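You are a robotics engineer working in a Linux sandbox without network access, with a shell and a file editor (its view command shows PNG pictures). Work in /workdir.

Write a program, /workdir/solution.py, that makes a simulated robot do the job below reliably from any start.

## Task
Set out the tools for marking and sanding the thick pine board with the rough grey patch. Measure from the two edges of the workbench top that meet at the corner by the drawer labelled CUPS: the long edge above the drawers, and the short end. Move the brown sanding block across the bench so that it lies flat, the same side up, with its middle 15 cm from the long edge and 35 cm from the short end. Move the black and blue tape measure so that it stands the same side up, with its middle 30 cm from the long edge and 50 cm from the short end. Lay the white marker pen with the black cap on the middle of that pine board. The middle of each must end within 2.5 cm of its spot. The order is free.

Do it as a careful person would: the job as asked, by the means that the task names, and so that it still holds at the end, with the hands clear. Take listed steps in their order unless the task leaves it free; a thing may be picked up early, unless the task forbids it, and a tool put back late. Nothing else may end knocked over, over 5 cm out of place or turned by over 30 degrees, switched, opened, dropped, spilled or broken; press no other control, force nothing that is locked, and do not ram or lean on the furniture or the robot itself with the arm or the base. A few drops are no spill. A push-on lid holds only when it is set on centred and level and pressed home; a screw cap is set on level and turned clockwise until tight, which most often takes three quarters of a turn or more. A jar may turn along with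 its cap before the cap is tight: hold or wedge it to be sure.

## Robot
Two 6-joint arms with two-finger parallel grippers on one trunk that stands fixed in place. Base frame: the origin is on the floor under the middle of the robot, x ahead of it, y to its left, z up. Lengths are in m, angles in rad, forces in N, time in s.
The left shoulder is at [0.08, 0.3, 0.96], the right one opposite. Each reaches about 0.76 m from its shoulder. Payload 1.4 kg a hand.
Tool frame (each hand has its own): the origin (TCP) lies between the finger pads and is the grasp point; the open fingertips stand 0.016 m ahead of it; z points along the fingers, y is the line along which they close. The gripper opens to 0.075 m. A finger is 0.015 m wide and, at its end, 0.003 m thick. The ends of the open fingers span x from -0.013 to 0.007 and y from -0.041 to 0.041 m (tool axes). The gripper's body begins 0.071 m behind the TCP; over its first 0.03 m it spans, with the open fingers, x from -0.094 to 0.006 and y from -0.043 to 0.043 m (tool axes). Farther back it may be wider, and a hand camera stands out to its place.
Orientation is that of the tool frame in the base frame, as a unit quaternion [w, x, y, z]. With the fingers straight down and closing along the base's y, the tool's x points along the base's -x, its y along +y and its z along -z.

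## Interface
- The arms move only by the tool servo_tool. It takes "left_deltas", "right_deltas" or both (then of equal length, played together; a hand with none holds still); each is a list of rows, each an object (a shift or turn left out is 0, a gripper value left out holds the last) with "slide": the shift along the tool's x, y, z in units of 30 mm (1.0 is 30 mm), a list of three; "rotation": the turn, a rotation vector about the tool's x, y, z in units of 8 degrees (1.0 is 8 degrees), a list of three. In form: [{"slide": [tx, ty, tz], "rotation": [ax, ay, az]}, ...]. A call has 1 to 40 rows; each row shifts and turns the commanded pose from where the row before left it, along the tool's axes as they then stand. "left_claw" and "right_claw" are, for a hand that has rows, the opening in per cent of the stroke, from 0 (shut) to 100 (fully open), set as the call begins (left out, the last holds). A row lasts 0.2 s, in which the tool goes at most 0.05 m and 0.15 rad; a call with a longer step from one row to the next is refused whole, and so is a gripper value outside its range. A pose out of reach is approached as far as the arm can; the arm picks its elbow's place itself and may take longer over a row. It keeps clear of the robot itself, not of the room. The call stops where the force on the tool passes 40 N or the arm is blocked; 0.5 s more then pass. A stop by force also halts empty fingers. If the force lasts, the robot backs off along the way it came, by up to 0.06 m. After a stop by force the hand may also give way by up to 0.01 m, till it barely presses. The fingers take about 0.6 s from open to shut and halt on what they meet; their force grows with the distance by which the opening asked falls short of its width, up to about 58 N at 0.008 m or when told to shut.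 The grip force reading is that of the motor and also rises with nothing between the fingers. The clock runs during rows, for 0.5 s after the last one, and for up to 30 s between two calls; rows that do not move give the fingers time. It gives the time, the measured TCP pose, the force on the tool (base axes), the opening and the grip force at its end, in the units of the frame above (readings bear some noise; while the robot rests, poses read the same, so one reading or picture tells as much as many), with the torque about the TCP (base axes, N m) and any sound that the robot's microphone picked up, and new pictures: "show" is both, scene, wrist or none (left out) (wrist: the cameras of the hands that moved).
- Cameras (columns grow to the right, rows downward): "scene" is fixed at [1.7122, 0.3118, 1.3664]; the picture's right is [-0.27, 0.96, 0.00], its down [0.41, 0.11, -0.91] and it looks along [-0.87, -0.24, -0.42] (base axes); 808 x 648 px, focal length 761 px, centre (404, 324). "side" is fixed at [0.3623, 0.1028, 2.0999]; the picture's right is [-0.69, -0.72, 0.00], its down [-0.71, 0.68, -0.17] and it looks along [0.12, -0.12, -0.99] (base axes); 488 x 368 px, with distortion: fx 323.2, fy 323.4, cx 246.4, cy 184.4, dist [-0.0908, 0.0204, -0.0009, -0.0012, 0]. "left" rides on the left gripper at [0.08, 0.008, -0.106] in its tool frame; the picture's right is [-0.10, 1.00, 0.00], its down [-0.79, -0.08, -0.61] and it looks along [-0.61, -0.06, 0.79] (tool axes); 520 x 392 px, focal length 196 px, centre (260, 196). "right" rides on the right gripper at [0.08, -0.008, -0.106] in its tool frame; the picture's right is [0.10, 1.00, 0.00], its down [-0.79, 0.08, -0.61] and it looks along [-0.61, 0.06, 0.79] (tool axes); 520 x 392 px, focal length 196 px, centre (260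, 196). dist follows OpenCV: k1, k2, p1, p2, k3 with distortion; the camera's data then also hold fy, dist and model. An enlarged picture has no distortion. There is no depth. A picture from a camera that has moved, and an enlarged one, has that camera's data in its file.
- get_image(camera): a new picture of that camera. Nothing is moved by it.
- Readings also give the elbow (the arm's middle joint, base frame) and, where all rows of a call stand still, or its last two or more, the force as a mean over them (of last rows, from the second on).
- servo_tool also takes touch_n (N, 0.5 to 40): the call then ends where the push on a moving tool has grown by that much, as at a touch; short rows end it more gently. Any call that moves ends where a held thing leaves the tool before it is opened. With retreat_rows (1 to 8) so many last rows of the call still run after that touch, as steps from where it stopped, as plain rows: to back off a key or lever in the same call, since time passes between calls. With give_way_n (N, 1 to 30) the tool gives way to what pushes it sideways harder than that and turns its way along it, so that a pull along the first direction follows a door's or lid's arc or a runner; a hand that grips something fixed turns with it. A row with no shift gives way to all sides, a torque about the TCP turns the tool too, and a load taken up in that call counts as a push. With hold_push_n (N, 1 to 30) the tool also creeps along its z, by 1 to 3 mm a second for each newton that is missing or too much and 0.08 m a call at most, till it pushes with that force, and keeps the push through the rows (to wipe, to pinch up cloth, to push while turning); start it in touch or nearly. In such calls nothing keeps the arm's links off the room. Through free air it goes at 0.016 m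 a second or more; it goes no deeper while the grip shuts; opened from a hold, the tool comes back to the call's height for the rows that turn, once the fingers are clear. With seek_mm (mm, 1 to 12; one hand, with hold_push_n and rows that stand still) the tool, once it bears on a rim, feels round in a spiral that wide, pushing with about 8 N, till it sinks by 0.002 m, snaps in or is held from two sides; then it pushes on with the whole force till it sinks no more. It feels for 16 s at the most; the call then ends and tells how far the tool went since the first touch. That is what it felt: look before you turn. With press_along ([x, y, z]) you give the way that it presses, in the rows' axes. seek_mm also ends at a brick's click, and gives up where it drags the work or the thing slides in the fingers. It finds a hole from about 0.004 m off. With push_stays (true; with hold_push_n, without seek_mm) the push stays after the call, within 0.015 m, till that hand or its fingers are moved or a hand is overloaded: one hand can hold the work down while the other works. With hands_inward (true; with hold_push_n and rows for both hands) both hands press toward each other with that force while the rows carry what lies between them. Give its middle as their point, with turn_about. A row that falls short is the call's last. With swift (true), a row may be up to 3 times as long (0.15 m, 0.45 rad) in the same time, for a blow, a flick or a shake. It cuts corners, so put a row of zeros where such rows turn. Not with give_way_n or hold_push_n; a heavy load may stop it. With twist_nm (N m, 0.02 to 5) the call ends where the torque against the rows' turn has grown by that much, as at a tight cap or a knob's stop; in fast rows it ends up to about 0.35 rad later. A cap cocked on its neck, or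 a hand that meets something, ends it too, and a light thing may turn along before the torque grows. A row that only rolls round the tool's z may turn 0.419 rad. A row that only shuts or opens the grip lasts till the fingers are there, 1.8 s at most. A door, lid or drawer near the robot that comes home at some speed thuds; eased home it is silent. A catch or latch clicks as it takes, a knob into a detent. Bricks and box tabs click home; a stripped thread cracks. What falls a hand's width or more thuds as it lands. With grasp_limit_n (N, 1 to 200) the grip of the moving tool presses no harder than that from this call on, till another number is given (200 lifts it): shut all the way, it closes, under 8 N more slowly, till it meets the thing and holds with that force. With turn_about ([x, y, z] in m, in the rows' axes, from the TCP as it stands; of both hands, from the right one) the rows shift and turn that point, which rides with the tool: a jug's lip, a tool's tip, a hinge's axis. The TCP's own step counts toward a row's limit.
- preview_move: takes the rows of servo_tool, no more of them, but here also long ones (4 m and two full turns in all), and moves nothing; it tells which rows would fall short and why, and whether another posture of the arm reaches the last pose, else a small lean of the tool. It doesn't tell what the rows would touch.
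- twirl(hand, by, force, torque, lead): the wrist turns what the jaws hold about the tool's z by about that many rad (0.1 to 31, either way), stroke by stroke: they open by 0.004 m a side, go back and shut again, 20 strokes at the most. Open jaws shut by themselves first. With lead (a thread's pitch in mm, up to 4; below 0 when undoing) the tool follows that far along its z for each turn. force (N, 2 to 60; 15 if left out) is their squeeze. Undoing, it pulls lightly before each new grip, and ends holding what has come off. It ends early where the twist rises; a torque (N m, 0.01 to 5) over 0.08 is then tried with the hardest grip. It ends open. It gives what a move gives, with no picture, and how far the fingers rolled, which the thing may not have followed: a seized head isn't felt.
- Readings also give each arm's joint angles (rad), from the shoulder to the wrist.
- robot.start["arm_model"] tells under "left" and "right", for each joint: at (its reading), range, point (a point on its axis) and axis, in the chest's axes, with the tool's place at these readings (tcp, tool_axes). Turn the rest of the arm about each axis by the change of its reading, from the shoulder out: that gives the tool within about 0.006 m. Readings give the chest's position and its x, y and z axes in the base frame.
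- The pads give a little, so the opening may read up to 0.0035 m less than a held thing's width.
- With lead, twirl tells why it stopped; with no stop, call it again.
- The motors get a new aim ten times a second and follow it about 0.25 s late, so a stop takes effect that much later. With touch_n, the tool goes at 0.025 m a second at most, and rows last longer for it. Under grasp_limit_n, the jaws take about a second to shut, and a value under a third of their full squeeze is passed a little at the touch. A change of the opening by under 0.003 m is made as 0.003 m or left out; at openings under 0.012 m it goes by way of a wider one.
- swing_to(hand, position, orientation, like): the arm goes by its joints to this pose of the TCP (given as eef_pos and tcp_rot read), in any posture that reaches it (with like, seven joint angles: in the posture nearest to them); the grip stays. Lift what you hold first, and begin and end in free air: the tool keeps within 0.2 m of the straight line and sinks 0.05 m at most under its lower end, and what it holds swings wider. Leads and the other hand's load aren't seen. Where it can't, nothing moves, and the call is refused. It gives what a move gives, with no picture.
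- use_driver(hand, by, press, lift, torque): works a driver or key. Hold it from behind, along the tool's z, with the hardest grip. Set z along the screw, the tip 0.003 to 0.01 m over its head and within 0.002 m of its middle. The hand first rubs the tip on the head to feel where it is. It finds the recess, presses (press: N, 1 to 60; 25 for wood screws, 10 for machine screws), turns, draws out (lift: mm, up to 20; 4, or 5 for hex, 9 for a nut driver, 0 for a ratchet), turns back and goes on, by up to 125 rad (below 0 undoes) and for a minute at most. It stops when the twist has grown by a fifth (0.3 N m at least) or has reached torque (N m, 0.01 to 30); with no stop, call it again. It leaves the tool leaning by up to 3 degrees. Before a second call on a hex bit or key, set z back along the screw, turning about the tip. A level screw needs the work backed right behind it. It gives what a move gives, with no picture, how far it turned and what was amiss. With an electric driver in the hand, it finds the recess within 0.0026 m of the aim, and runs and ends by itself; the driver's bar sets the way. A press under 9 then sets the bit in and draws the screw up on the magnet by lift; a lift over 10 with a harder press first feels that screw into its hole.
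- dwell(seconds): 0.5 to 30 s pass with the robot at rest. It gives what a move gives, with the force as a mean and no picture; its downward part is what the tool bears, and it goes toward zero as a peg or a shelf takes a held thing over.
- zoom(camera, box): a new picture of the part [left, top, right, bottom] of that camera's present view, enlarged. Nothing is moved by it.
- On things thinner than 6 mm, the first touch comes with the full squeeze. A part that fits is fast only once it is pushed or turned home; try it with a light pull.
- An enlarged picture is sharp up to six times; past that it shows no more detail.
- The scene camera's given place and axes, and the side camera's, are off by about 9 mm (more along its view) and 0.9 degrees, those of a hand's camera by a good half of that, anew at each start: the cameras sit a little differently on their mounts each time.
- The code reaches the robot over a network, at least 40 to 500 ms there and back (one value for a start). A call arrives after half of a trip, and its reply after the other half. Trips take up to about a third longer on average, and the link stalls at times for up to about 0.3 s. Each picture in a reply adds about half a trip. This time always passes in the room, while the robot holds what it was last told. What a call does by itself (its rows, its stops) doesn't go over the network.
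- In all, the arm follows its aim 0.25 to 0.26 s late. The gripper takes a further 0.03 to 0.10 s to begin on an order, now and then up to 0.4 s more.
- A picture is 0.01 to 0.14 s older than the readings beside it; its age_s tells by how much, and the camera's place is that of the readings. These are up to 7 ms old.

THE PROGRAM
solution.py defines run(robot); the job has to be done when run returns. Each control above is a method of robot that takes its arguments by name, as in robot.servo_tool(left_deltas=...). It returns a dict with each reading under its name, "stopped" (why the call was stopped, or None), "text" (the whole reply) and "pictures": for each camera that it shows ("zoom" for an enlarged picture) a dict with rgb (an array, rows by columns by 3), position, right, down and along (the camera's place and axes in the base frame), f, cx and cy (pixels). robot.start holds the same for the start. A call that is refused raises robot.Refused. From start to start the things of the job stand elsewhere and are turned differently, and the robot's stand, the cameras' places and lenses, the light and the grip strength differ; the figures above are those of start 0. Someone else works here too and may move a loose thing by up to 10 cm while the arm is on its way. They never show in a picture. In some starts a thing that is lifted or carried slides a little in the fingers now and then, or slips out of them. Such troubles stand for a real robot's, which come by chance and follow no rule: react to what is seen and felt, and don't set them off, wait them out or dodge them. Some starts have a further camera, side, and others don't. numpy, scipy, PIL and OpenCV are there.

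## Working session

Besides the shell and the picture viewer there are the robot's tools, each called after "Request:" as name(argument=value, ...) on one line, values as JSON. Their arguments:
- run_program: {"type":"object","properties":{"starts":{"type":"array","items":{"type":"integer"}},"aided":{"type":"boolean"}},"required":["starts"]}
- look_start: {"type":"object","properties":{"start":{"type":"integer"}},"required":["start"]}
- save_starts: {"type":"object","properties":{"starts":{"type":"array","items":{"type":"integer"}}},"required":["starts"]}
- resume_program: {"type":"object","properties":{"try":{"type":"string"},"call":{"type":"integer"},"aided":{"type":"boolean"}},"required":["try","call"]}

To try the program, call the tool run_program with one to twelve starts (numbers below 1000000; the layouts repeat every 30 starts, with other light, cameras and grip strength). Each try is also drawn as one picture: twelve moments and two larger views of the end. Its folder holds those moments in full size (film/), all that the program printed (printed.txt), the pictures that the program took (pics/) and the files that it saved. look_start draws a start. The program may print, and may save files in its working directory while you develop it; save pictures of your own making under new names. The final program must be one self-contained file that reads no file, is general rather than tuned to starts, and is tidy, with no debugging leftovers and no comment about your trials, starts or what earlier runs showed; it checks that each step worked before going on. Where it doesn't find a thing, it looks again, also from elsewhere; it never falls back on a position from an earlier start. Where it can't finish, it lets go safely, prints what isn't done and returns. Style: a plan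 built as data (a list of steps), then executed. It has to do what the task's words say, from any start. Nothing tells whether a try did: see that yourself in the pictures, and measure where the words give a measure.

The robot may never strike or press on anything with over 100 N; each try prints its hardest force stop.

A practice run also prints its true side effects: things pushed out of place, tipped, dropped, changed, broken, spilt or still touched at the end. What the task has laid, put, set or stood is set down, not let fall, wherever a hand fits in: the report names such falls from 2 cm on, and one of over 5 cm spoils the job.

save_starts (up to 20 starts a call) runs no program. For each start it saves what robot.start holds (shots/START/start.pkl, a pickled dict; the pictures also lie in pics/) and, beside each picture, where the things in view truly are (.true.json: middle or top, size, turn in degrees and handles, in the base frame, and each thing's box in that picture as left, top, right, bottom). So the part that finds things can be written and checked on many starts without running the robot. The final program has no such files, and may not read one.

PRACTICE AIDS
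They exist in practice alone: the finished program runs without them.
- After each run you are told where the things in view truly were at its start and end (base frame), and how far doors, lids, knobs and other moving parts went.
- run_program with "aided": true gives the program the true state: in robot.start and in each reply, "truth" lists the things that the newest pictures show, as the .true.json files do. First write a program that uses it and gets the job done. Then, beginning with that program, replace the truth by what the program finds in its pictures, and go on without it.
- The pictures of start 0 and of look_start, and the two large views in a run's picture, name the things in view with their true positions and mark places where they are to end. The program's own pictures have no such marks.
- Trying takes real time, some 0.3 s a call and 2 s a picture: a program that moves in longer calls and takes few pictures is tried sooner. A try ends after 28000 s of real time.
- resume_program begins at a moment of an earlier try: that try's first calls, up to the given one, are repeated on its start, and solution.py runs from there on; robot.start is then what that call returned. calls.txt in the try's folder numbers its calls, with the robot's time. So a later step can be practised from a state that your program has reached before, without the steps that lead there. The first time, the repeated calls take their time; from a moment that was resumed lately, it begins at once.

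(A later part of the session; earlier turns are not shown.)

Request:
run_program(starts=[530,531,532,533,534,535,536,537,538,539], aided=false)

```text
start 530: the program ran to its end; ended at 365 s after 187 calls; force stops 0; side effects: none; picture: runs/028_start530/film.png
truly, at the start (base frame, m): marker pen middle [0.361, -0.096, 0.909], turned 0.0 degrees; pine board middle [0.561, -0.186, 0.909], turned -103.0 degrees; tape measure middle [0.582, -0.014, 0.933], turned -90.0 degrees; workbench top [0.9, -0.47, 0.9], turned -90.0 degrees; sanding block middle [0.648, 0.268, 0.915], turned 0.0 degrees; workbench end top [0.8, 0.35, 0.9], turned -90.0 degrees; kitchen scale tare button middle [0.394, 0.385, 0.919], slid to -0.0 (shut 0.0, open 0.002); kitchen scale middle [0.48, 0.44, 0.909], turned -90.0 degrees; cups drawer middle [0.514, 0.234, 0.746], slid to 0.0 (shut 0.0, open 0.33); tools drawer middle [0.514, -0.556, 0.746], slid to 0.0 (shut 0.0, open 0.33); dial middle [0.68, 0.49, 0.948], turned to 0.0 degrees (shut 0.0, open 355.0); kitchen timer middle [0.68, 0.49, 0.917], turned -75.0 degrees
truly, at the end (base frame, m): marker pen middle [0.563, -0.187, 0.928], turned 0.0 degrees; pine board middle [0.561, -0.185, 0.909], turned -103.0 degrees; tape measure middle [0.617, 0.051, 0.933], turned -60.0 degrees; workbench top [0.9, -0.47, 0.9], turned -90.0 degrees; sanding block middle [0.464, 0.205, 0.915], turned 0.0 degrees; workbench end top [0.8, 0.35, 0.9], turned -90.0 degrees; kitchen scale tare button middle [0.394, 0.385, 0.919], slid to -0.0 (shut 0.0, open 0.002); kitchen scale middle [0.48, 0.44, 0.909], turned -90.0 degrees; tools drawer middle [0.514, -0.556, 0.746], slid to 0.0 (shut 0.0, open 0.33); dial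 middle [0.68, 0.49, 0.948], turned to 0.0 degrees (shut 0.0, open 355.0); kitchen timer middle [0.68, 0.49, 0.917], turned -75.0 degrees
truly, parts that move: kitchen scale tare button slides from 0 (shut) to 2 (open) mm: -0 at the start, -0 to -0 on the way, -0 at the end; cups drawer slides from 0 (shut) to 330 (open) mm: 0 at the start, 0 to 0 on the way, 0 at the end; tools drawer slides from 0 (shut) to 330 (open) mm: 0 at the start, 0 to 0 on the way, 0 at the end; dial turns from 0 (shut) to 355 (open) degrees: 0 at the start, 0 to 0 on the way, 0 at the end; tape drawer slides from 0 (shut) to 330 (open) mm: 0 at the start, 0 to 0 on the way, 0 at the end
Looking again: the sanding block is no longer where it was.
Looking again: the sanding block is not in the fingers.

start 531: the program ran to its end; ended at 239 s after 121 calls; force stops 0; side effects: none; picture: runs/028_start531/film.png
truly, at the start (base frame, m): marker pen middle [0.391, -0.146, 0.909], turned 0.0 degrees; pine board middle [0.509, -0.335, 0.909], turned -80.0 degrees; tape measure middle [0.487, 0.079, 0.933], turned -90.0 degrees; workbench top [0.9, -0.47, 0.9], turned -90.0 degrees; sanding block middle [0.579, 0.153, 0.915], turned 0.0 degrees; workbench end top [0.8, 0.35, 0.9], turned -90.0 degrees; kitchen scale middle [0.48, 0.44, 0.909], turned -90.0 degrees; cups drawer middle [0.514, 0.234, 0.746], slid to 0.0 (shut 0.0, open 0.33); tools drawer middle [0.514, -0.556, 0.746], slid to 0.0 (shut 0.0, open 0.33); dial middle [0.68, 0.49, 0.948], turned to 0.0 degrees (shut 0.0, open 355.0); kitchen timer middle [0.68, 0.49, 0.917], turned -75.0 degrees
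truly, at the end (base frame, m): marker pen middle [0.509, -0.335, 0.928], turned 0.0 degrees; pine board middle [0.509, -0.334, 0.909], turned -80.0 degrees; tape measure middle [0.616, 0.053, 0.933], turned -45.0 degrees; workbench top [0.9, -0.47, 0.9], turned -90.0 degrees; sanding block middle [0.466, 0.205, 0.915], turned 1.0 degrees; workbench end top [0.8, 0.35, 0.9], turned -90.0 degrees; kitchen scale tare button middle [0.394, 0.385, 0.919], slid to -0.0 (shut 0.0, open 0.002); kitchen scale middle [0.48, 0.44, 0.909], turned -90.0 degrees; dial middle [0.68, 0.49, 0.948], turned to 0.0 degrees (shut 0.0, open 355.0); tools drawer middle [0.514, -0.556, 0.746], slid to 0.0 (shut 0.0, open 0.33); kitchen timer middle [0.68, 0.49, 0.917], turned -75.0 degrees
truly, parts that move: cups drawer slides from 0 (shut) to 330 (open) mm: 0 at the start, 0 to 0 on the way, 0 at the end; tools drawer slides from 0 (shut) to 330 (open) mm: 0 at the start, 0 to 0 on the way, 0 at the end; dial turns from 0 (shut) to 355 (open) degrees: 0 at the start, 0 to 0 on the way, 0 at the end; kitchen scale tare button slides from 0 (shut) to 2 (open) mm: -0 at the start, -0 to -0 on the way, -0 at the end; tape drawer slides from 0 (shut) to 330 (open) mm: 0 at the start, 0 to 0 on the way, 0 at the end

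start 532: the program ran to its end; ended at 352 s after 190 calls; force stops 0; side effects: none; picture: runs/028_start532/film.png
truly, at the start (base frame, m): marker pen middle [0.414, -0.118, 0.909], turned 0.0 degrees; pine board middle [0.634, -0.156, 0.909], turned -125.0 degrees; tape measure middle [0.609, 0.152, 0.933], turned -90.0 degrees; workbench top [0.95, -0.42, 0.9], turned -90.0 degrees; sanding block middle [0.522, 0.354, 0.915], turned 0.0 degrees; workbench end top [0.85, 0.4, 0.9], turned -90.0 degrees; kitchen scale tare button middle [0.444, 0.435, 0.919], slid to -0.0 (shut 0.0, open 0.002); cups drawer middle [0.564, 0.284, 0.746], slid to 0.0 (shut 0.0, open 0.33); kitchen scale middle [0.53, 0.49, 0.909], turned -90.0 degrees; tape drawer middle [0.564, -0.111, 0.746], slid to 0.0 (shut 0.0, open 0.33); tools drawer middle [0.564, -0.506, 0.746], slid to 0.0 (shut 0.0, open 0.33)
truly, at the end (base frame, m): marker pen middle [0.641, -0.154, 0.928], turned 0.0 degrees; pine board middle [0.634, -0.157, 0.909], turned -125.0 degrees; tape measure middle [0.664, 0.106, 0.933], turned -29.0 degrees; workbench top [0.95, -0.42, 0.9], turned -90.0 degrees; sanding block middle [0.516, 0.257, 0.915], turned 0.0 degrees; workbench end top [0.85, 0.4, 0.9], turned -90.0 degrees; kitchen scale tare button middle [0.444, 0.435, 0.919], slid to -0.0 (shut 0.0, open 0.002); kitchen scale middle [0.53, 0.49, 0.909], turned -90.0 degrees; tools drawer middle [0.564, -0.506, 0.746], slid to 0.0 (shut 0.0, open 0.33)
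truly, parts that move: kitchen scale tare button slides from 0 (shut) to 2 (open) mm: -0 at the start, -0 to -0 on the way, -0 at the end; cups drawer slides from 0 (shut) to 330 (open) mm: 0 at the start, 0 to 0 on the way, 0 at the end; tape drawer slides from 0 (shut) to 330 (open) mm: 0 at the start, 0 to 0 on the way, 0 at the end; tools drawer slides from 0 (shut) to 330 (open) mm: 0 at the start, 0 to 0 on the way, 0 at the end; dial turns from 0 (shut) to 355 (open) degrees: 0 at the start, 0 to 0 on the way, 0 at the end

start 533: the program ran to its end; ended at 228 s after 119 calls; force stops 0; side effects: none; picture: runs/028_start533/film.png
truly, at the start (base frame, m): marker pen middle [0.38, -0.099, 0.909], turned 0.0 degrees; pine board middle [0.617, -0.195, 0.909], turned 0.0 degrees; tape measure middle [0.442, 0.022, 0.933], turned -90.0 degrees; workbench top [0.9, -0.42, 0.9], turned -90.0 degrees; sanding block middle [0.641, 0.29, 0.915], turned 0.0 degrees; workbench end top [0.8, 0.4, 0.9], turned -90.0 degrees; kitchen scale tare button middle [0.394, 0.435, 0.919], slid to -0.0 (shut 0.0, open 0.002); kitchen scale middle [0.48, 0.49, 0.909], turned -90.0 degrees; cups drawer middle [0.514, 0.284, 0.746], slid to 0.0 (shut 0.0, open 0.33); tools drawer middle [0.514, -0.506, 0.746], slid to 0.0 (shut 0.0, open 0.33)
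truly, at the end (base frame, m): marker pen middle [0.62, -0.197, 0.928], turned -1.0 degrees; pine board middle [0.617, -0.196, 0.909], turned 0.0 degrees; tape measure middle [0.613, 0.106, 0.933], turned -60.0 degrees; workbench top [0.9, -0.42, 0.9], turned -90.0 degrees; sanding block middle [0.464, 0.258, 0.915], turned 0.0 degrees; workbench end top [0.8, 0.4, 0.9], turned -90.0 degrees; kitchen scale tare button middle [0.394, 0.435, 0.919], slid to -0.0 (shut 0.0, open 0.002); kitchen scale middle [0.48, 0.49, 0.909], turned -90.0 degrees; tools drawer middle [0.514, -0.506, 0.746], slid to 0.0 (shut 0.0, open 0.33); dial middle [0.68, 0.54, 0.948], turned to 0.0 degrees (shut 0.0, open 355.0); kitchen timer middle [0.68, 0.54, 0.917], turned -75.0 degrees
truly, parts that move: kitchen scale tare button slides from 0 (shut) to 2 (open) mm: -0 at the start, -0 to -0 on the way, -0 at the end; cups drawer slides from 0 (shut) to 330 (open) mm: 0 at the start, 0 to 0 on the way, 0 at the end; tools drawer slides from 0 (shut) to 330 (open) mm: 0 at the start, 0 to 0 on the way, 0 at the end; tape drawer slides from 0 (shut) to 330 (open) mm: 0 at the start, 0 to 0 on the way, 0 at the end; dial turns from 0 (shut) to 355 (open) degrees: 0 at the start, 0 to 0 on the way, 0 at the end

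start 534: the program ran to its end; ended at 227 s after 118 calls; force stops 0; side effects: none; picture: runs/028_start534/film.png
truly, at the start (base frame, m): marker pen middle [0.366, -0.152, 0.909], turned 0.0 degrees; pine board middle [0.64, -0.111, 0.909], turned -17.0 degrees; tape measure middle [0.524, 0.059, 0.933], turned -90.0 degrees; workbench top [0.9, -0.47, 0.9], turned -90.0 degrees; sanding block middle [0.66, 0.253, 0.915], turned 0.0 degrees; workbench end top [0.8, 0.35, 0.9], turned -90.0 degrees; kitchen scale tare button middle [0.394, 0.385, 0.919], slid to -0.0 (shut 0.0, open 0.002); kitchen scale middle [0.48, 0.44, 0.909], turned -90.0 degrees; cups drawer middle [0.514, 0.234, 0.746], slid to 0.0 (shut 0.0, open 0.33); tools drawer middle [0.514, -0.556, 0.746], slid to 0.0 (shut 0.0, open 0.33); dial middle [0.68, 0.49, 0.948], turned to 0.0 degrees (shut 0.0, open 355.0); kitchen timer middle [0.68, 0.49, 0.917], turned -75.0 degrees
truly, at the end (base frame, m): marker pen middle [0.643, -0.11, 0.928], turned 1.0 degrees; pine board middle [0.64, -0.111, 0.909], turned -17.0 degrees; tape measure middle [0.617, 0.055, 0.933], turned -60.0 degrees; workbench top [0.9, -0.47, 0.9], turned -90.0 degrees; sanding block middle [0.466, 0.205, 0.915], turned 0.0 degrees; workbench end top [0.8, 0.35, 0.9], turned -90.0 degrees; kitchen scale tare button middle [0.394, 0.385, 0.919], slid to -0.0 (shut 0.0, open 0.002); kitchen scale middle [0.48, 0.44, 0.909], turned -90.0 degrees; tools drawer middle [0.514, -0.556, 0.746], slid to 0.0 (shut 0.0, open 0.33); dial middle [0.68, 0.49, 0.948], turned to 0.0 degrees (shut 0.0, open 355.0); kitchen timer middle [0.68, 0.49, 0.917], turned -75.0 degrees
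truly, parts that move: kitchen scale tare button slides from 0 (shut) to 2 (open) mm: -0 at the start, -0 to -0 on the way, -0 at the end; cups drawer slides from 0 (shut) to 330 (open) mm: 0 at the start, 0 to 0 on the way, 0 at the end; tools drawer slides from 0 (shut) to 330 (open) mm: 0 at the start, 0 to 0 on the way, 0 at the end; dial turns from 0 (shut) to 355 (open) degrees: 0 at the start, 0 to 0 on the way, 0 at the end; tape drawer slides from 0 (shut) to 330 (open) mm: 0 at the start, 0 to 0 on the way, 0 at the end

start 535: the program ran to its end; ended at 237 s after 120 calls; force stops 0; side effects: none; picture: runs/028_start535/film.png
truly, at the start (base frame, m): marker pen middle [0.417, 0.015, 0.909], turned 0.0 degrees; pine board middle [0.429, -0.142, 0.909], turned -136.0 degrees; tape measure middle [0.442, 0.195, 0.933], turned -90.0 degrees; workbench top [0.9, -0.42, 0.9], turned -90.0 degrees; sanding block middle [0.557, 0.214, 0.915], turned 0.0 degrees; workbench end top [0.8, 0.4, 0.9], turned -90.0 degrees; kitchen scale tare button middle [0.394, 0.435, 0.919], slid to -0.0 (shut 0.0, open 0.002); kitchen scale middle [0.48, 0.49, 0.909], turned -90.0 degrees; cups drawer middle [0.514, 0.284, 0.746], slid to 0.0 (shut 0.0, open 0.33); tools drawer middle [0.514, -0.506, 0.746], slid to 0.0 (shut 0.0, open 0.33)
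truly, at the end (base frame, m): marker pen middle [0.431, -0.141, 0.928], turned -1.0 degrees; pine board middle [0.429, -0.143, 0.909], turned -136.0 degrees; tape measure middle [0.603, 0.111, 0.933], turned -46.0 degrees; workbench top [0.9, -0.42, 0.9], turned -90.0 degrees; sanding block middle [0.464, 0.258, 0.915], turned 0.0 degrees; workbench end top [0.8, 0.4, 0.9], turned -90.0 degrees; kitchen scale tare button middle [0.394, 0.435, 0.919], slid to -0.0 (shut 0.0, open 0.002); kitchen scale middle [0.48, 0.49, 0.909], turned -90.0 degrees; tools drawer middle [0.514, -0.506, 0.746], slid to 0.0 (shut 0.0, open 0.33); dial middle [0.68, 0.54, 0.948], turned to 0.0 degrees (shut 0.0, open 355.0); kitchen timer middle [0.68, 0.54, 0.917], turned -75.0 degrees
truly, parts that move: kitchen scale tare button slides from 0 (shut) to 2 (open) mm: -0 at the start, -0 to -0 on the way, -0 at the end; cups drawer slides from 0 (shut) to 330 (open) mm: 0 at the start, 0 to 0 on the way, 0 at the end; tools drawer slides from 0 (shut) to 330 (open) mm: 0 at the start, 0 to 0 on the way, 0 at the end; tape drawer slides from 0 (shut) to 330 (open) mm: 0 at the start, 0 to 0 on the way, 0 at the end; dial turns from 0 (shut) to 355 (open) degrees: 0 at the start, 0 to 0 on the way, 0 at the end

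start 536: the program ran to its end; ended at 218 s after 121 calls; force stops 0; side effects: none; picture: runs/028_start536/film.png
truly, at the start (base frame, m): marker pen middle [0.405, -0.234, 0.909], turned 0.0 degrees; pine board middle [0.593, -0.249, 0.909], turned -65.0 degrees; tape measure middle [0.496, 0.053, 0.933], turned -90.0 degrees; workbench top [0.9, -0.47, 0.9], turned -90.0 degrees; sanding block middle [0.54, 0.167, 0.915], turned 0.0 degrees; workbench end top [0.8, 0.35, 0.9], turned -90.0 degrees; kitchen scale tare button middle [0.394, 0.385, 0.919], slid to -0.0 (shut 0.0, open 0.002); kitchen scale middle [0.48, 0.44, 0.909], turned -90.0 degrees; cups drawer middle [0.514, 0.234, 0.746], slid to 0.0 (shut 0.0, open 0.33); tools drawer middle [0.514, -0.556, 0.746], slid to 0.0 (shut 0.0, open 0.33); dial middle [0.68, 0.49, 0.948], turned to 0.0 degrees (shut 0.0, open 355.0); kitchen timer middle [0.68, 0.49, 0.917], turned -75.0 degrees
truly, at the end (base frame, m): marker pen middle [0.594, -0.252, 0.928], turned 0.0 degrees; pine board middle [0.593, -0.249, 0.909], turned -65.0 degrees; tape measure middle [0.613, 0.056, 0.933], turned -30.0 degrees; workbench top [0.9, -0.47, 0.9], turned -90.0 degrees; sanding block middle [0.466, 0.206, 0.915], turned 1.0 degrees; workbench end top [0.8, 0.35, 0.9], turned -90.0 degrees; kitchen scale tare button middle [0.394, 0.385, 0.919], slid to -0.0 (shut 0.0, open 0.002); kitchen scale middle [0.48, 0.44, 0.909], turned -90.0 degrees; dial middle [0.68, 0.49, 0.948], turned to 0.0 degrees (shut 0.0, open 355.0); tools drawer middle [0.514, -0.556, 0.746], slid to 0.0 (shut 0.0, open 0.33); kitchen timer middle [0.68, 0.49, 0.917], turned -75.0 degrees
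truly, parts that move: kitchen scale tare button slides from 0 (shut) to 2 (open) mm: -0 at the start, -0 to -0 on the way, -0 at the end; cups drawer slides from 0 (shut) to 330 (open) mm: 0 at the start, 0 to 0 on the way, 0 at the end; tools drawer slides from 0 (shut) to 330 (open) mm: 0 at the start, 0 to 0 on the way, 0 at the end; dial turns from 0 (shut) to 355 (open) degrees: 0 at the start, 0 to 0 on the way, 0 at the end; tape drawer slides from 0 (shut) to 330 (open) mm: 0 at the start, 0 to 0 on the way, 0 at the end

start 537: the program ran to its end; ended at 238 s after 120 calls; force stops 0; side effects: none; picture: runs/028_start537/film.png
truly, at the start (base frame, m): marker pen middle [0.413, -0.165, 0.909], turned 0.0 degrees; pine board middle [0.621, -0.142, 0.909], turned 134.0 degrees; tape measure middle [0.467, 0.022, 0.933], turned -90.0 degrees; workbench top [0.9, -0.42, 0.9], turned -90.0 degrees; sanding block middle [0.567, 0.283, 0.915], turned 0.0 degrees; workbench end top [0.8, 0.4, 0.9], turned -90.0 degrees; kitchen scale tare button middle [0.394, 0.435, 0.919], slid to -0.0 (shut 0.0, open 0.002); kitchen scale middle [0.48, 0.49, 0.909], turned -90.0 degrees; cups drawer middle [0.514, 0.284, 0.746], slid to 0.0 (shut 0.0, open 0.33); tools drawer middle [0.514, -0.506, 0.746], slid to 0.0 (shut 0.0, open 0.33)
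truly, at the end (base frame, m): marker pen middle [0.624, -0.144, 0.928], turned 0.0 degrees; pine board middle [0.621, -0.143, 0.909], turned 134.0 degrees; tape measure middle [0.612, 0.103, 0.933], turned -45.0 degrees; workbench top [0.9, -0.42, 0.9], turned -90.0 degrees; sanding block middle [0.464, 0.257, 0.915], turned 0.0 degrees; workbench end top [0.8, 0.4, 0.9], turned -90.0 degrees; kitchen scale tare button middle [0.394, 0.435, 0.919], slid to -0.0 (shut 0.0, open 0.002); kitchen scale middle [0.48, 0.49, 0.909], turned -90.0 degrees; tools drawer middle [0.514, -0.506, 0.746], slid to 0.0 (shut 0.0, open 0.33); dial middle [0.68, 0.54, 0.948], turned to 0.0 degrees (shut 0.0, open 355.0); kitchen timer middle [0.68, 0.54, 0.917], turned -75.0 degrees; cups drawer middle [0.514, 0.284, 0.746], slid to 0.0 (shut 0.0, open 0.33)
truly, parts that move: kitchen scale tare button slides from 0 (shut) to 2 (open) mm: -0 at the start, -0 to -0 on the way, -0 at the end; cups drawer slides from 0 (shut) to 330 (open) mm: 0 at the start, 0 to 0 on the way, 0 at the end; tools drawer slides from 0 (shut) to 330 (open) mm: 0 at the start, 0 to 0 on the way, 0 at the end; tape drawer slides from 0 (shut) to 330 (open) mm: 0 at the start, 0 to 0 on the way, 0 at the end; dial turns from 0 (shut) to 355 (open) degrees: 0 at the start, 0 to 0 on the way, 0 at the end

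start 538: the program ran to its end; ended at 460 s after 217 calls; force stops 0; side effects: none; picture: runs/028_start538/film.png
truly, at the start (base frame, m): marker pen middle [0.473, -0.173, 0.909], turned 0.0 degrees; pine board middle [0.736, -0.022, 0.909], turned 107.0 degrees; tape measure middle [0.558, 0.152, 0.933], turned -90.0 degrees; workbench top [1.0, -0.37, 0.9], turned -90.0 degrees; sanding block middle [0.833, 0.297, 0.915], turned 0.0 degrees; workbench end top [0.9, 0.45, 0.9], turned -90.0 degrees; kitchen scale tare button middle [0.494, 0.485, 0.919], slid to -0.0 (shut 0.0, open 0.002); cups drawer middle [0.614, 0.334, 0.746], slid to 0.0 (shut 0.0, open 0.33); kitchen scale middle [0.58, 0.54, 0.909], turned -90.0 degrees; tools drawer middle [0.614, -0.456, 0.746], slid to 0.0 (shut 0.0, open 0.33); tape drawer middle [0.614, -0.061, 0.746], slid to 0.0 (shut 0.0, open 0.33)
truly, at the end (base frame, m): marker pen middle [0.726, -0.028, 0.928], turned 15.0 degrees; pine board middle [0.736, -0.023, 0.909], turned 107.0 degrees; tape measure middle [0.713, 0.158, 0.933], turned -15.0 degrees; workbench top [1.0, -0.37, 0.9], turned -90.0 degrees; sanding block middle [0.571, 0.307, 0.915], turned 0.0 degrees; workbench end top [0.9, 0.45, 0.9], turned -90.0 degrees; kitchen scale tare button middle [0.494, 0.485, 0.919], slid to -0.0 (shut 0.0, open 0.002); kitchen scale middle [0.58, 0.54, 0.909], turned -90.0 degrees
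truly, parts that move: kitchen scale tare button slides from 0 (shut) to 2 (open) mm: -0 at the start, -0 to -0 on the way, -0 at the end; cups drawer slides from 0 (shut) to 330 (open) mm: 0 at the start, 0 to 0 on the way, 0 at the end; tools drawer slides from 0 (shut) to 330 (open) mm: 0 at the start, 0 to 0 on the way, 0 at the end; tape drawer slides from 0 (shut) to 330 (open) mm: 0 at the start, 0 to 0 on the way, 0 at the end; dial turns from 0 (shut) to 355 (open) degrees: 0 at the start, 0 to 0 on the way, 0 at the end
Looking again: the marker pen is no longer where it was.
Looking again: the marker pen has shifted in the fingers.

start 539: the program ran to its end; ended at 270 s after 118 calls; force stops 0; side effects: none; picture: runs/028_start539/film.png
truly, at the start (base frame, m): marker pen middle [0.423, -0.218, 0.909], turned 0.0 degrees; pine board middle [0.658, -0.114, 0.909], turned -7.0 degrees; tape measure middle [0.441, 0.064, 0.933], turned -90.0 degrees; workbench top [0.9, -0.47, 0.9], turned -90.0 degrees; sanding block middle [0.61, 0.195, 0.915], turned 0.0 degrees; workbench end top [0.8, 0.35, 0.9], turned -90.0 degrees; kitchen scale tare button middle [0.394, 0.385, 0.919], slid to -0.0 (shut 0.0, open 0.002); kitchen scale middle [0.48, 0.44, 0.909], turned -90.0 degrees; cups drawer middle [0.514, 0.234, 0.746], slid to 0.0 (shut 0.0, open 0.33); tools drawer middle [0.514, -0.556, 0.746], slid to 0.0 (shut 0.0, open 0.33); dial middle [0.68, 0.49, 0.948], turned to 0.0 degrees (shut 0.0, open 355.0); kitchen timer middle [0.68, 0.49, 0.917], turned -75.0 degrees
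truly, at the end (base frame, m): marker pen middle [0.662, -0.117, 0.928], turned 15.0 degrees; pine board middle [0.658, -0.114, 0.909], turned -7.0 degrees; tape measure middle [0.616, 0.055, 0.933], turned -45.0 degrees; workbench top [0.9, -0.47, 0.9], turned -90.0 degrees; sanding block middle [0.464, 0.207, 0.915], turned 0.0 degrees; workbench end top [0.8, 0.35, 0.9], turned -90.0 degrees; kitchen scale tare button middle [0.394, 0.385, 0.919], slid to -0.0 (shut 0.0, open 0.002); kitchen scale middle [0.48, 0.44, 0.909], turned -90.0 degrees; tools drawer middle [0.514, -0.556, 0.746], slid to 0.0 (shut 0.0, open 0.33); dial middle [0.68, 0.49, 0.948], turned to 0.0 degrees (shut 0.0, open 355.0); kitchen timer middle [0.68, 0.49, 0.917], turned -75.0 degrees
truly, parts that move: kitchen scale tare button slides from 0 (shut) to 2 (open) mm: -0 at the start, -0 to -0 on the way, -0 at the end; cups drawer slides from 0 (shut) to 330 (open) mm: 0 at the start, 0 to 0 on the way, 0 at the end; tools drawer slides from 0 (shut) to 330 (open) mm: 0 at the start, 0 to 0 on the way, 0 at the end; dial turns from 0 (shut) to 355 (open) degrees: 0 at the start, 0 to 0 on the way, 0 at the end; tape drawer slides from 0 (shut) to 330 (open) mm: 0 at the start, 0 to 0 on the way, 0 at the end
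```

```bash
cd /workdir; ls runs/027_start520; md5sum solution.py dev/final_026.py; cat > /tmp/chk.py <<'E'
import numpy as np
# start: end top(x,y), marker, board(end), board(start), tape, block
D={
510:((.8,.3),(.644,-.334),(.641,-.333),(.641,-.332),(.611,.01),(.461,.155)),
511:((.8,.35),(.624,-.252),(.618,-.251),(.618,-.251),(.614,.063),(.461,.205)),
512:((.8,.35),(.642,-.248),(.64,-.245),(.64,-.244),(.611,.054),(.464,.207)),
513:((.8,.3),(.614,-.37),(.611,-.367),(.611,-.367),(.614,.002),(.462,.157)),
514:((.8,.3),(.668,-.285),(.665,-.283),(.665,-.284),(.619,0),(.455,.159)),
515:((.85,.4),(.681,-.149),(.688,-.148),(.687,-.147),(.669,.103),(.517,.258)),
516:((.85,.4),(.684,-.133),(.686,-.132),(.686,-.132),(.664,.105),(.513,.255)),
517:((.8,.35),(.629,-.249),(.628,-.25),(.628,-.249),(.616,.054),(.467,.206)),
518:((.8,.35),(.578,-.197),(.576,-.197),(.576,-.194),(.612,.062),(.456,.208)),
519:((.85,.2),(.717,-.317),(.72,-.316),(.72,-.316),(.661,-.091),(.514,.054)),
520:((.85,.35),(.699,-.112),(.712,-.105),(.712,-.105),(.647,.06),(.512,.207)),
521:((.85,.35),(.697,-.106),(.694,-.105),(.694,-.105),(.647,.06),(.516,.205)),
522:((.8,.4),(.619,-.188),(.613,-.187),(.613,-.186),(.617,.102),(.466,.257)),
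523:((.8,.35),(.619,-.248),(.613,-.249),(.614,-.247),(.612,.052),(.463,.207)),
524:((.8,.4),(.465,-.209),(.462,-.201),(.462,-.194),(.611,.105),(.462,.256)),
525:((.85,.3),(.698,-.185),(.696,-.184),(.696,-.184),(.665,.005),(.517,.155)),
526:((.8,.25),(.707,-.249),(.72,-.248),(.715,-.248),(.617,-.041),(.469,.105)),
527:((.8,.35),(.67,-.181),(.67,-.18),(.67,-.18),(.613,.051),(.459,.208)),
528:((.8,.25),(.573,-.237),(.575,-.236),(.575,-.236),(.612,-.044),(.467,.109)),
529:((.8,.35),(.603,-.245),(.603,-.244),(.603,-.244),(.612,.051),(.462,.204)),
530:((.8,.35),(.563,-.187),(.561,-.185),(.561,-.186),(.617,.051),(.464,.205)),
531:((.8,.35),(.509,-.335),(.509,-.334),(.509,-.335),(.616,.053),(.466,.205)),
532:((.85,.4),(.641,-.154),(.634,-.157),(.634,-.156),(.664,.106),(.516,.257)),
533:((.8,.4),(.62,-.197),(.617,-.196),(.617,-.195),(.613,.106),(.464,.258)),
534:((.8,.35),(.643,-.11),(.64,-.111),(.64,-.111),(.617,.055),(.466,.205)),
535:((.8,.4),(.431,-.141),(.429,-.143),(.429,-.142),(.603,.111),(.464,.258)),
536:((.8,.35),(.594,-.252),(.593,-.249),(.593,-.249),(.613,.056),(.466,.206)),
537:((.8,.4),(.624,-.144),(.621,-.143),(.621,-.142),(.612,.103),(.464,.257)),
538:((.9,.45),(.726,-.028),(.736,-.023),(.736,-.022),(.713,.158),(.571,.307)),
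539:((.8,.35),(.662,-.117),(.658,-.114),(.658,-.114),(.616,.055),(.464,.207)),
}
R=[]
for s,v in D.items():
    e,m,b,b0,t,k=map(np.array,v); c=e+(-.49,.21); n=lambda x:1000*np.linalg.norm(x)
    R.append((n(m-b),n(t-c-(.3,-.5)),n(k-c-(.15,-.35)),n(b-b0)))
    print(s,*["%5.1f"%x for x in R[-1]])
print("max marker/tape/block/board shift",np.max(R,0).round(1))
E
python3 /tmp/chk.py; cat runs/02[678]_start*/printed.txt | sort | uniq -c
```

```text
calls.txt
film
film.png
pics
printed.txt
solution.py
8cd746e7a2dfd99a972a4255f28f3aa2  solution.py
8cd746e7a2dfd99a972a4255f28f3aa2  dev/final_026.py
510   3.2   1.0   5.1   1.0
511   6.1   5.0   5.1   0.0
512   3.6   6.1   5.0   1.0
513   4.2   8.9   3.6   0.0
514   3.6  13.5   5.1   1.0
515   7.1  11.4   7.3   1.4
516   2.2   6.4   5.8   0.0
517   1.4   8.5   8.1   1.0
518   2.0   2.8   4.5   3.0
519   3.2   1.4   7.2   0.0
520  14.8  13.0   3.6   0.0
521   3.2  13.0   7.8   0.0
522   6.1  10.6   6.7   1.0
523   6.1   8.2   4.2   2.2
524   8.5   5.1   4.5   7.0
525   2.2   7.1   8.6   0.0
526  13.0   7.1  10.3   5.0
527   1.0   9.5   2.2   0.0
528   2.2   4.5   7.1   0.0
529   1.0   9.2   6.3   0.0
530   2.8  11.4   6.4   1.0
531   1.0   9.2   7.8   1.0
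532   7.6   5.7   6.7   1.0
533   3.2   5.0   4.5   1.0
534   3.2   8.6   7.8   0.0
535   2.8   7.1   4.5   1.0
536   3.2   5.0   7.2   0.0
537   3.2   7.3   5.0   1.0
538  11.2   3.6  11.4   1.0
539   5.0   7.8   5.0   0.0
max marker/tape/block/board shift [14.8 13.5 11.4  7. ]
      2 Looking again: the marker pen has shifted in the fingers.
      2 Looking again: the marker pen is no longer where it was.
      2 Looking again: the marker pen is not in the fingers.
      1 Looking again: the marker pen is not where it was put.
      1 Looking again: the pine board is no longer where it was.
      7 Looking again: the sanding block is no longer where it was.
      2 Looking again: the sanding block is not in the fingers.
```

View /workdir/runs/027_start520/film.png

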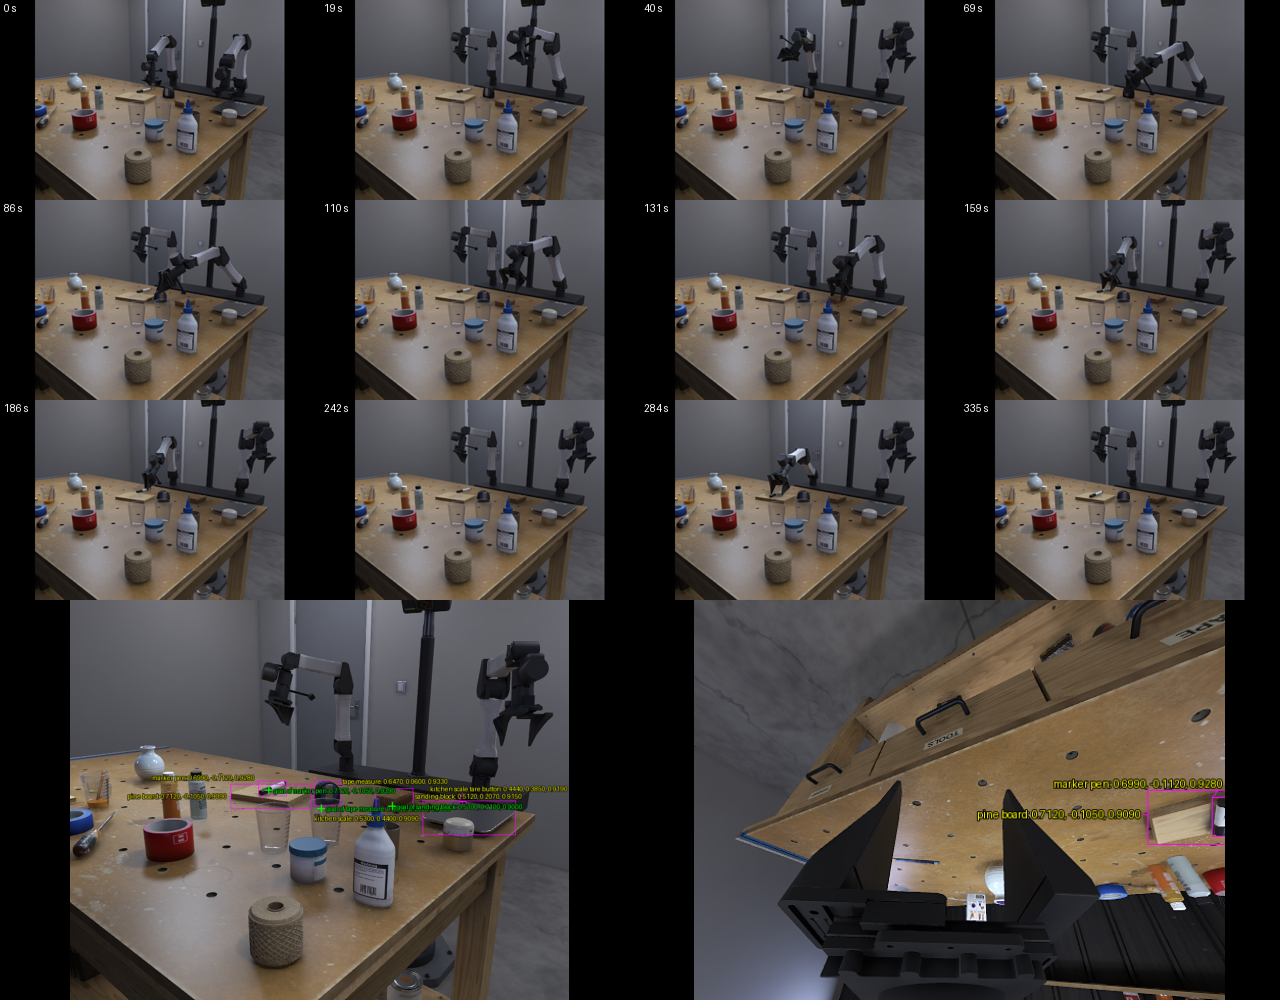

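View /workdir/runs/028_start538/film.png

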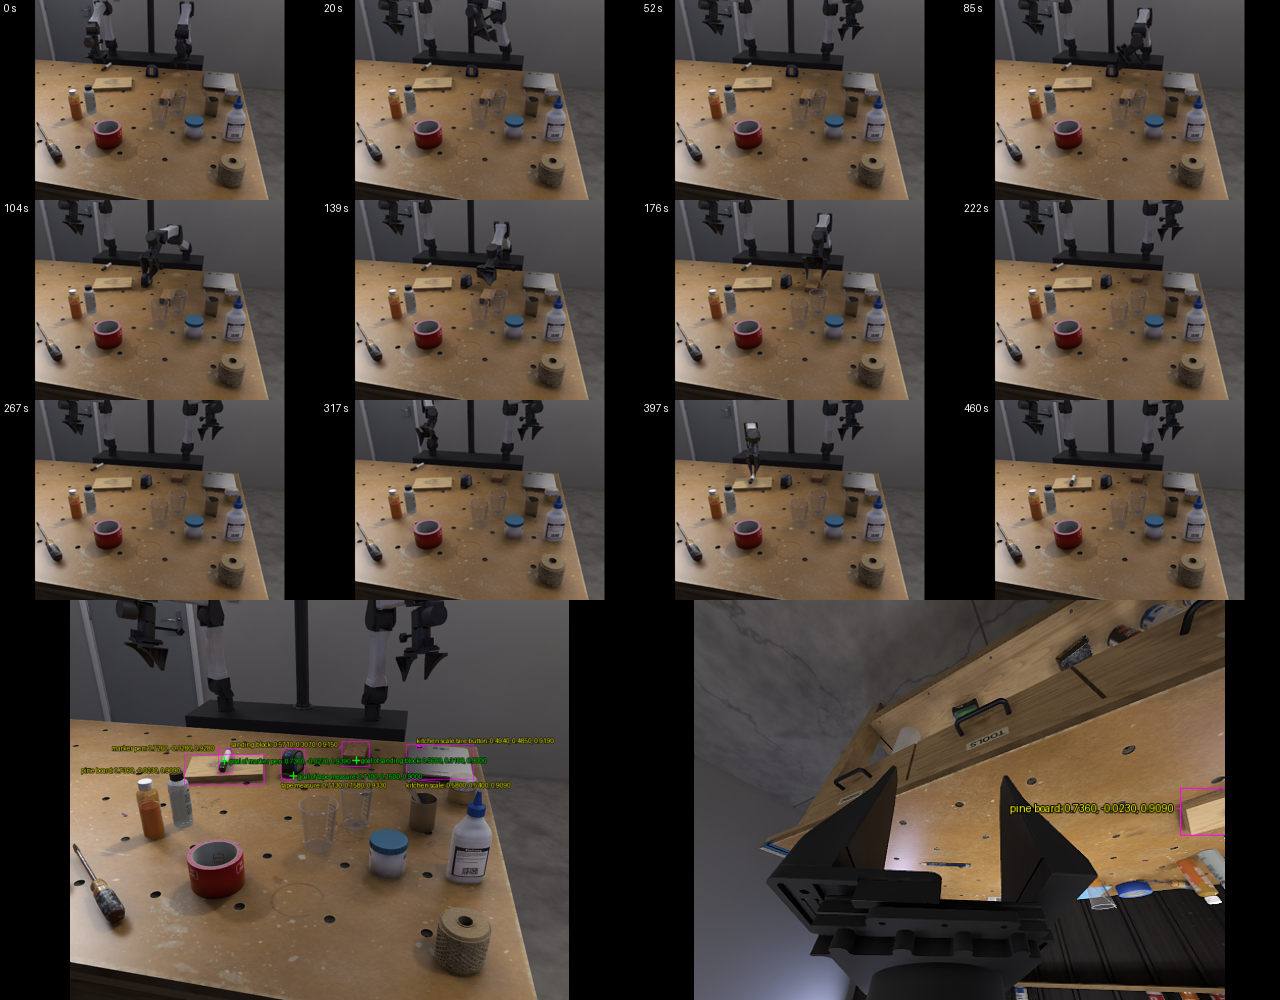

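```bash
cd /workdir; head -c 1500 runs/026_start514/calls.txt; for s in 026_start514 027_start521 027_start529 028_start530; do echo; echo == $s; grep -n -A7 -E "grasp_limit" runs/$s/calls.txt | cut -c1-170; done | head -200
```

```text
1 2.3 s servo_tool
2 6.6 s servo_tool
3 6.8 s get_image
4 9.6 s servo_tool
5 9.8 s get_image
6 16.5 s servo_tool
7 16.8 s get_image
8 19.0 s servo_tool
9 19.3 s get_image
10 25.8 s servo_tool
11 29.8 s servo_tool
12 30.1 s get_image
13 32.8 s servo_tool
14 33.1 s get_image
15 39.8 s servo_tool
16 40.0 s get_image
17 42.4 s servo_tool
18 42.6 s get_image
19 49.1 s servo_tool
20 62.2 s servo_tool
21 62.5 s get_image
22 64.8 s servo_tool
23 65.9 s servo_tool
24 66.2 s get_image
25 68.4 s servo_tool
26 72.2 s servo_tool
27 73.5 s servo_tool
28 74.9 s servo_tool
29 76.9 s servo_tool
30 78.1 s servo_tool
31 80.2 s servo_tool
32 82.1 s servo_tool
33 84.0 s servo_tool
34 85.3 s servo_tool
35 86.9 s servo_tool
36 88.1 s servo_tool
37 89.2 s servo_tool
38 90.8 s servo_tool
39 93.3 s servo_tool
40 96.1 s servo_tool
41 96.3 s get_image
42 101.8 s servo_tool
43 102.1 s get_image
44 107.2 s servo_tool
45 107.5 s get_image
46 108.9 s servo_tool
47 110.1 s servo_tool
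48 112.1 s servo_tool
49 112.4 s get_image
50 114.6 s servo_tool
51 117.4 s servo_tool
52 118.8 s servo_tool
53 119.9 s servo_tool
54 121.8 s servo_tool
55 123.2 s servo_tool
56 125.2 s servo_tool
57 127.2 s servo_tool
58 129.2 s servo_tool
59 130.3 s servo_tool
60 132.1 s servo_tool
61 133.3 s servo_tool
62 134.4 s servo_tool
63 136.2 s servo_tool
64 138.6 s servo_tool
65 141.4 s servo_tool
66 141.7 s get_image
67 145.3 s servo_tool
68 149.3 s servo_tool
69 149.6 s get_image
70 154.5 s servo_tool
71 154.8 s get_image
72 156.2 s
== 026_start514

== 027_start521

== 027_start529

== 028_start530
```

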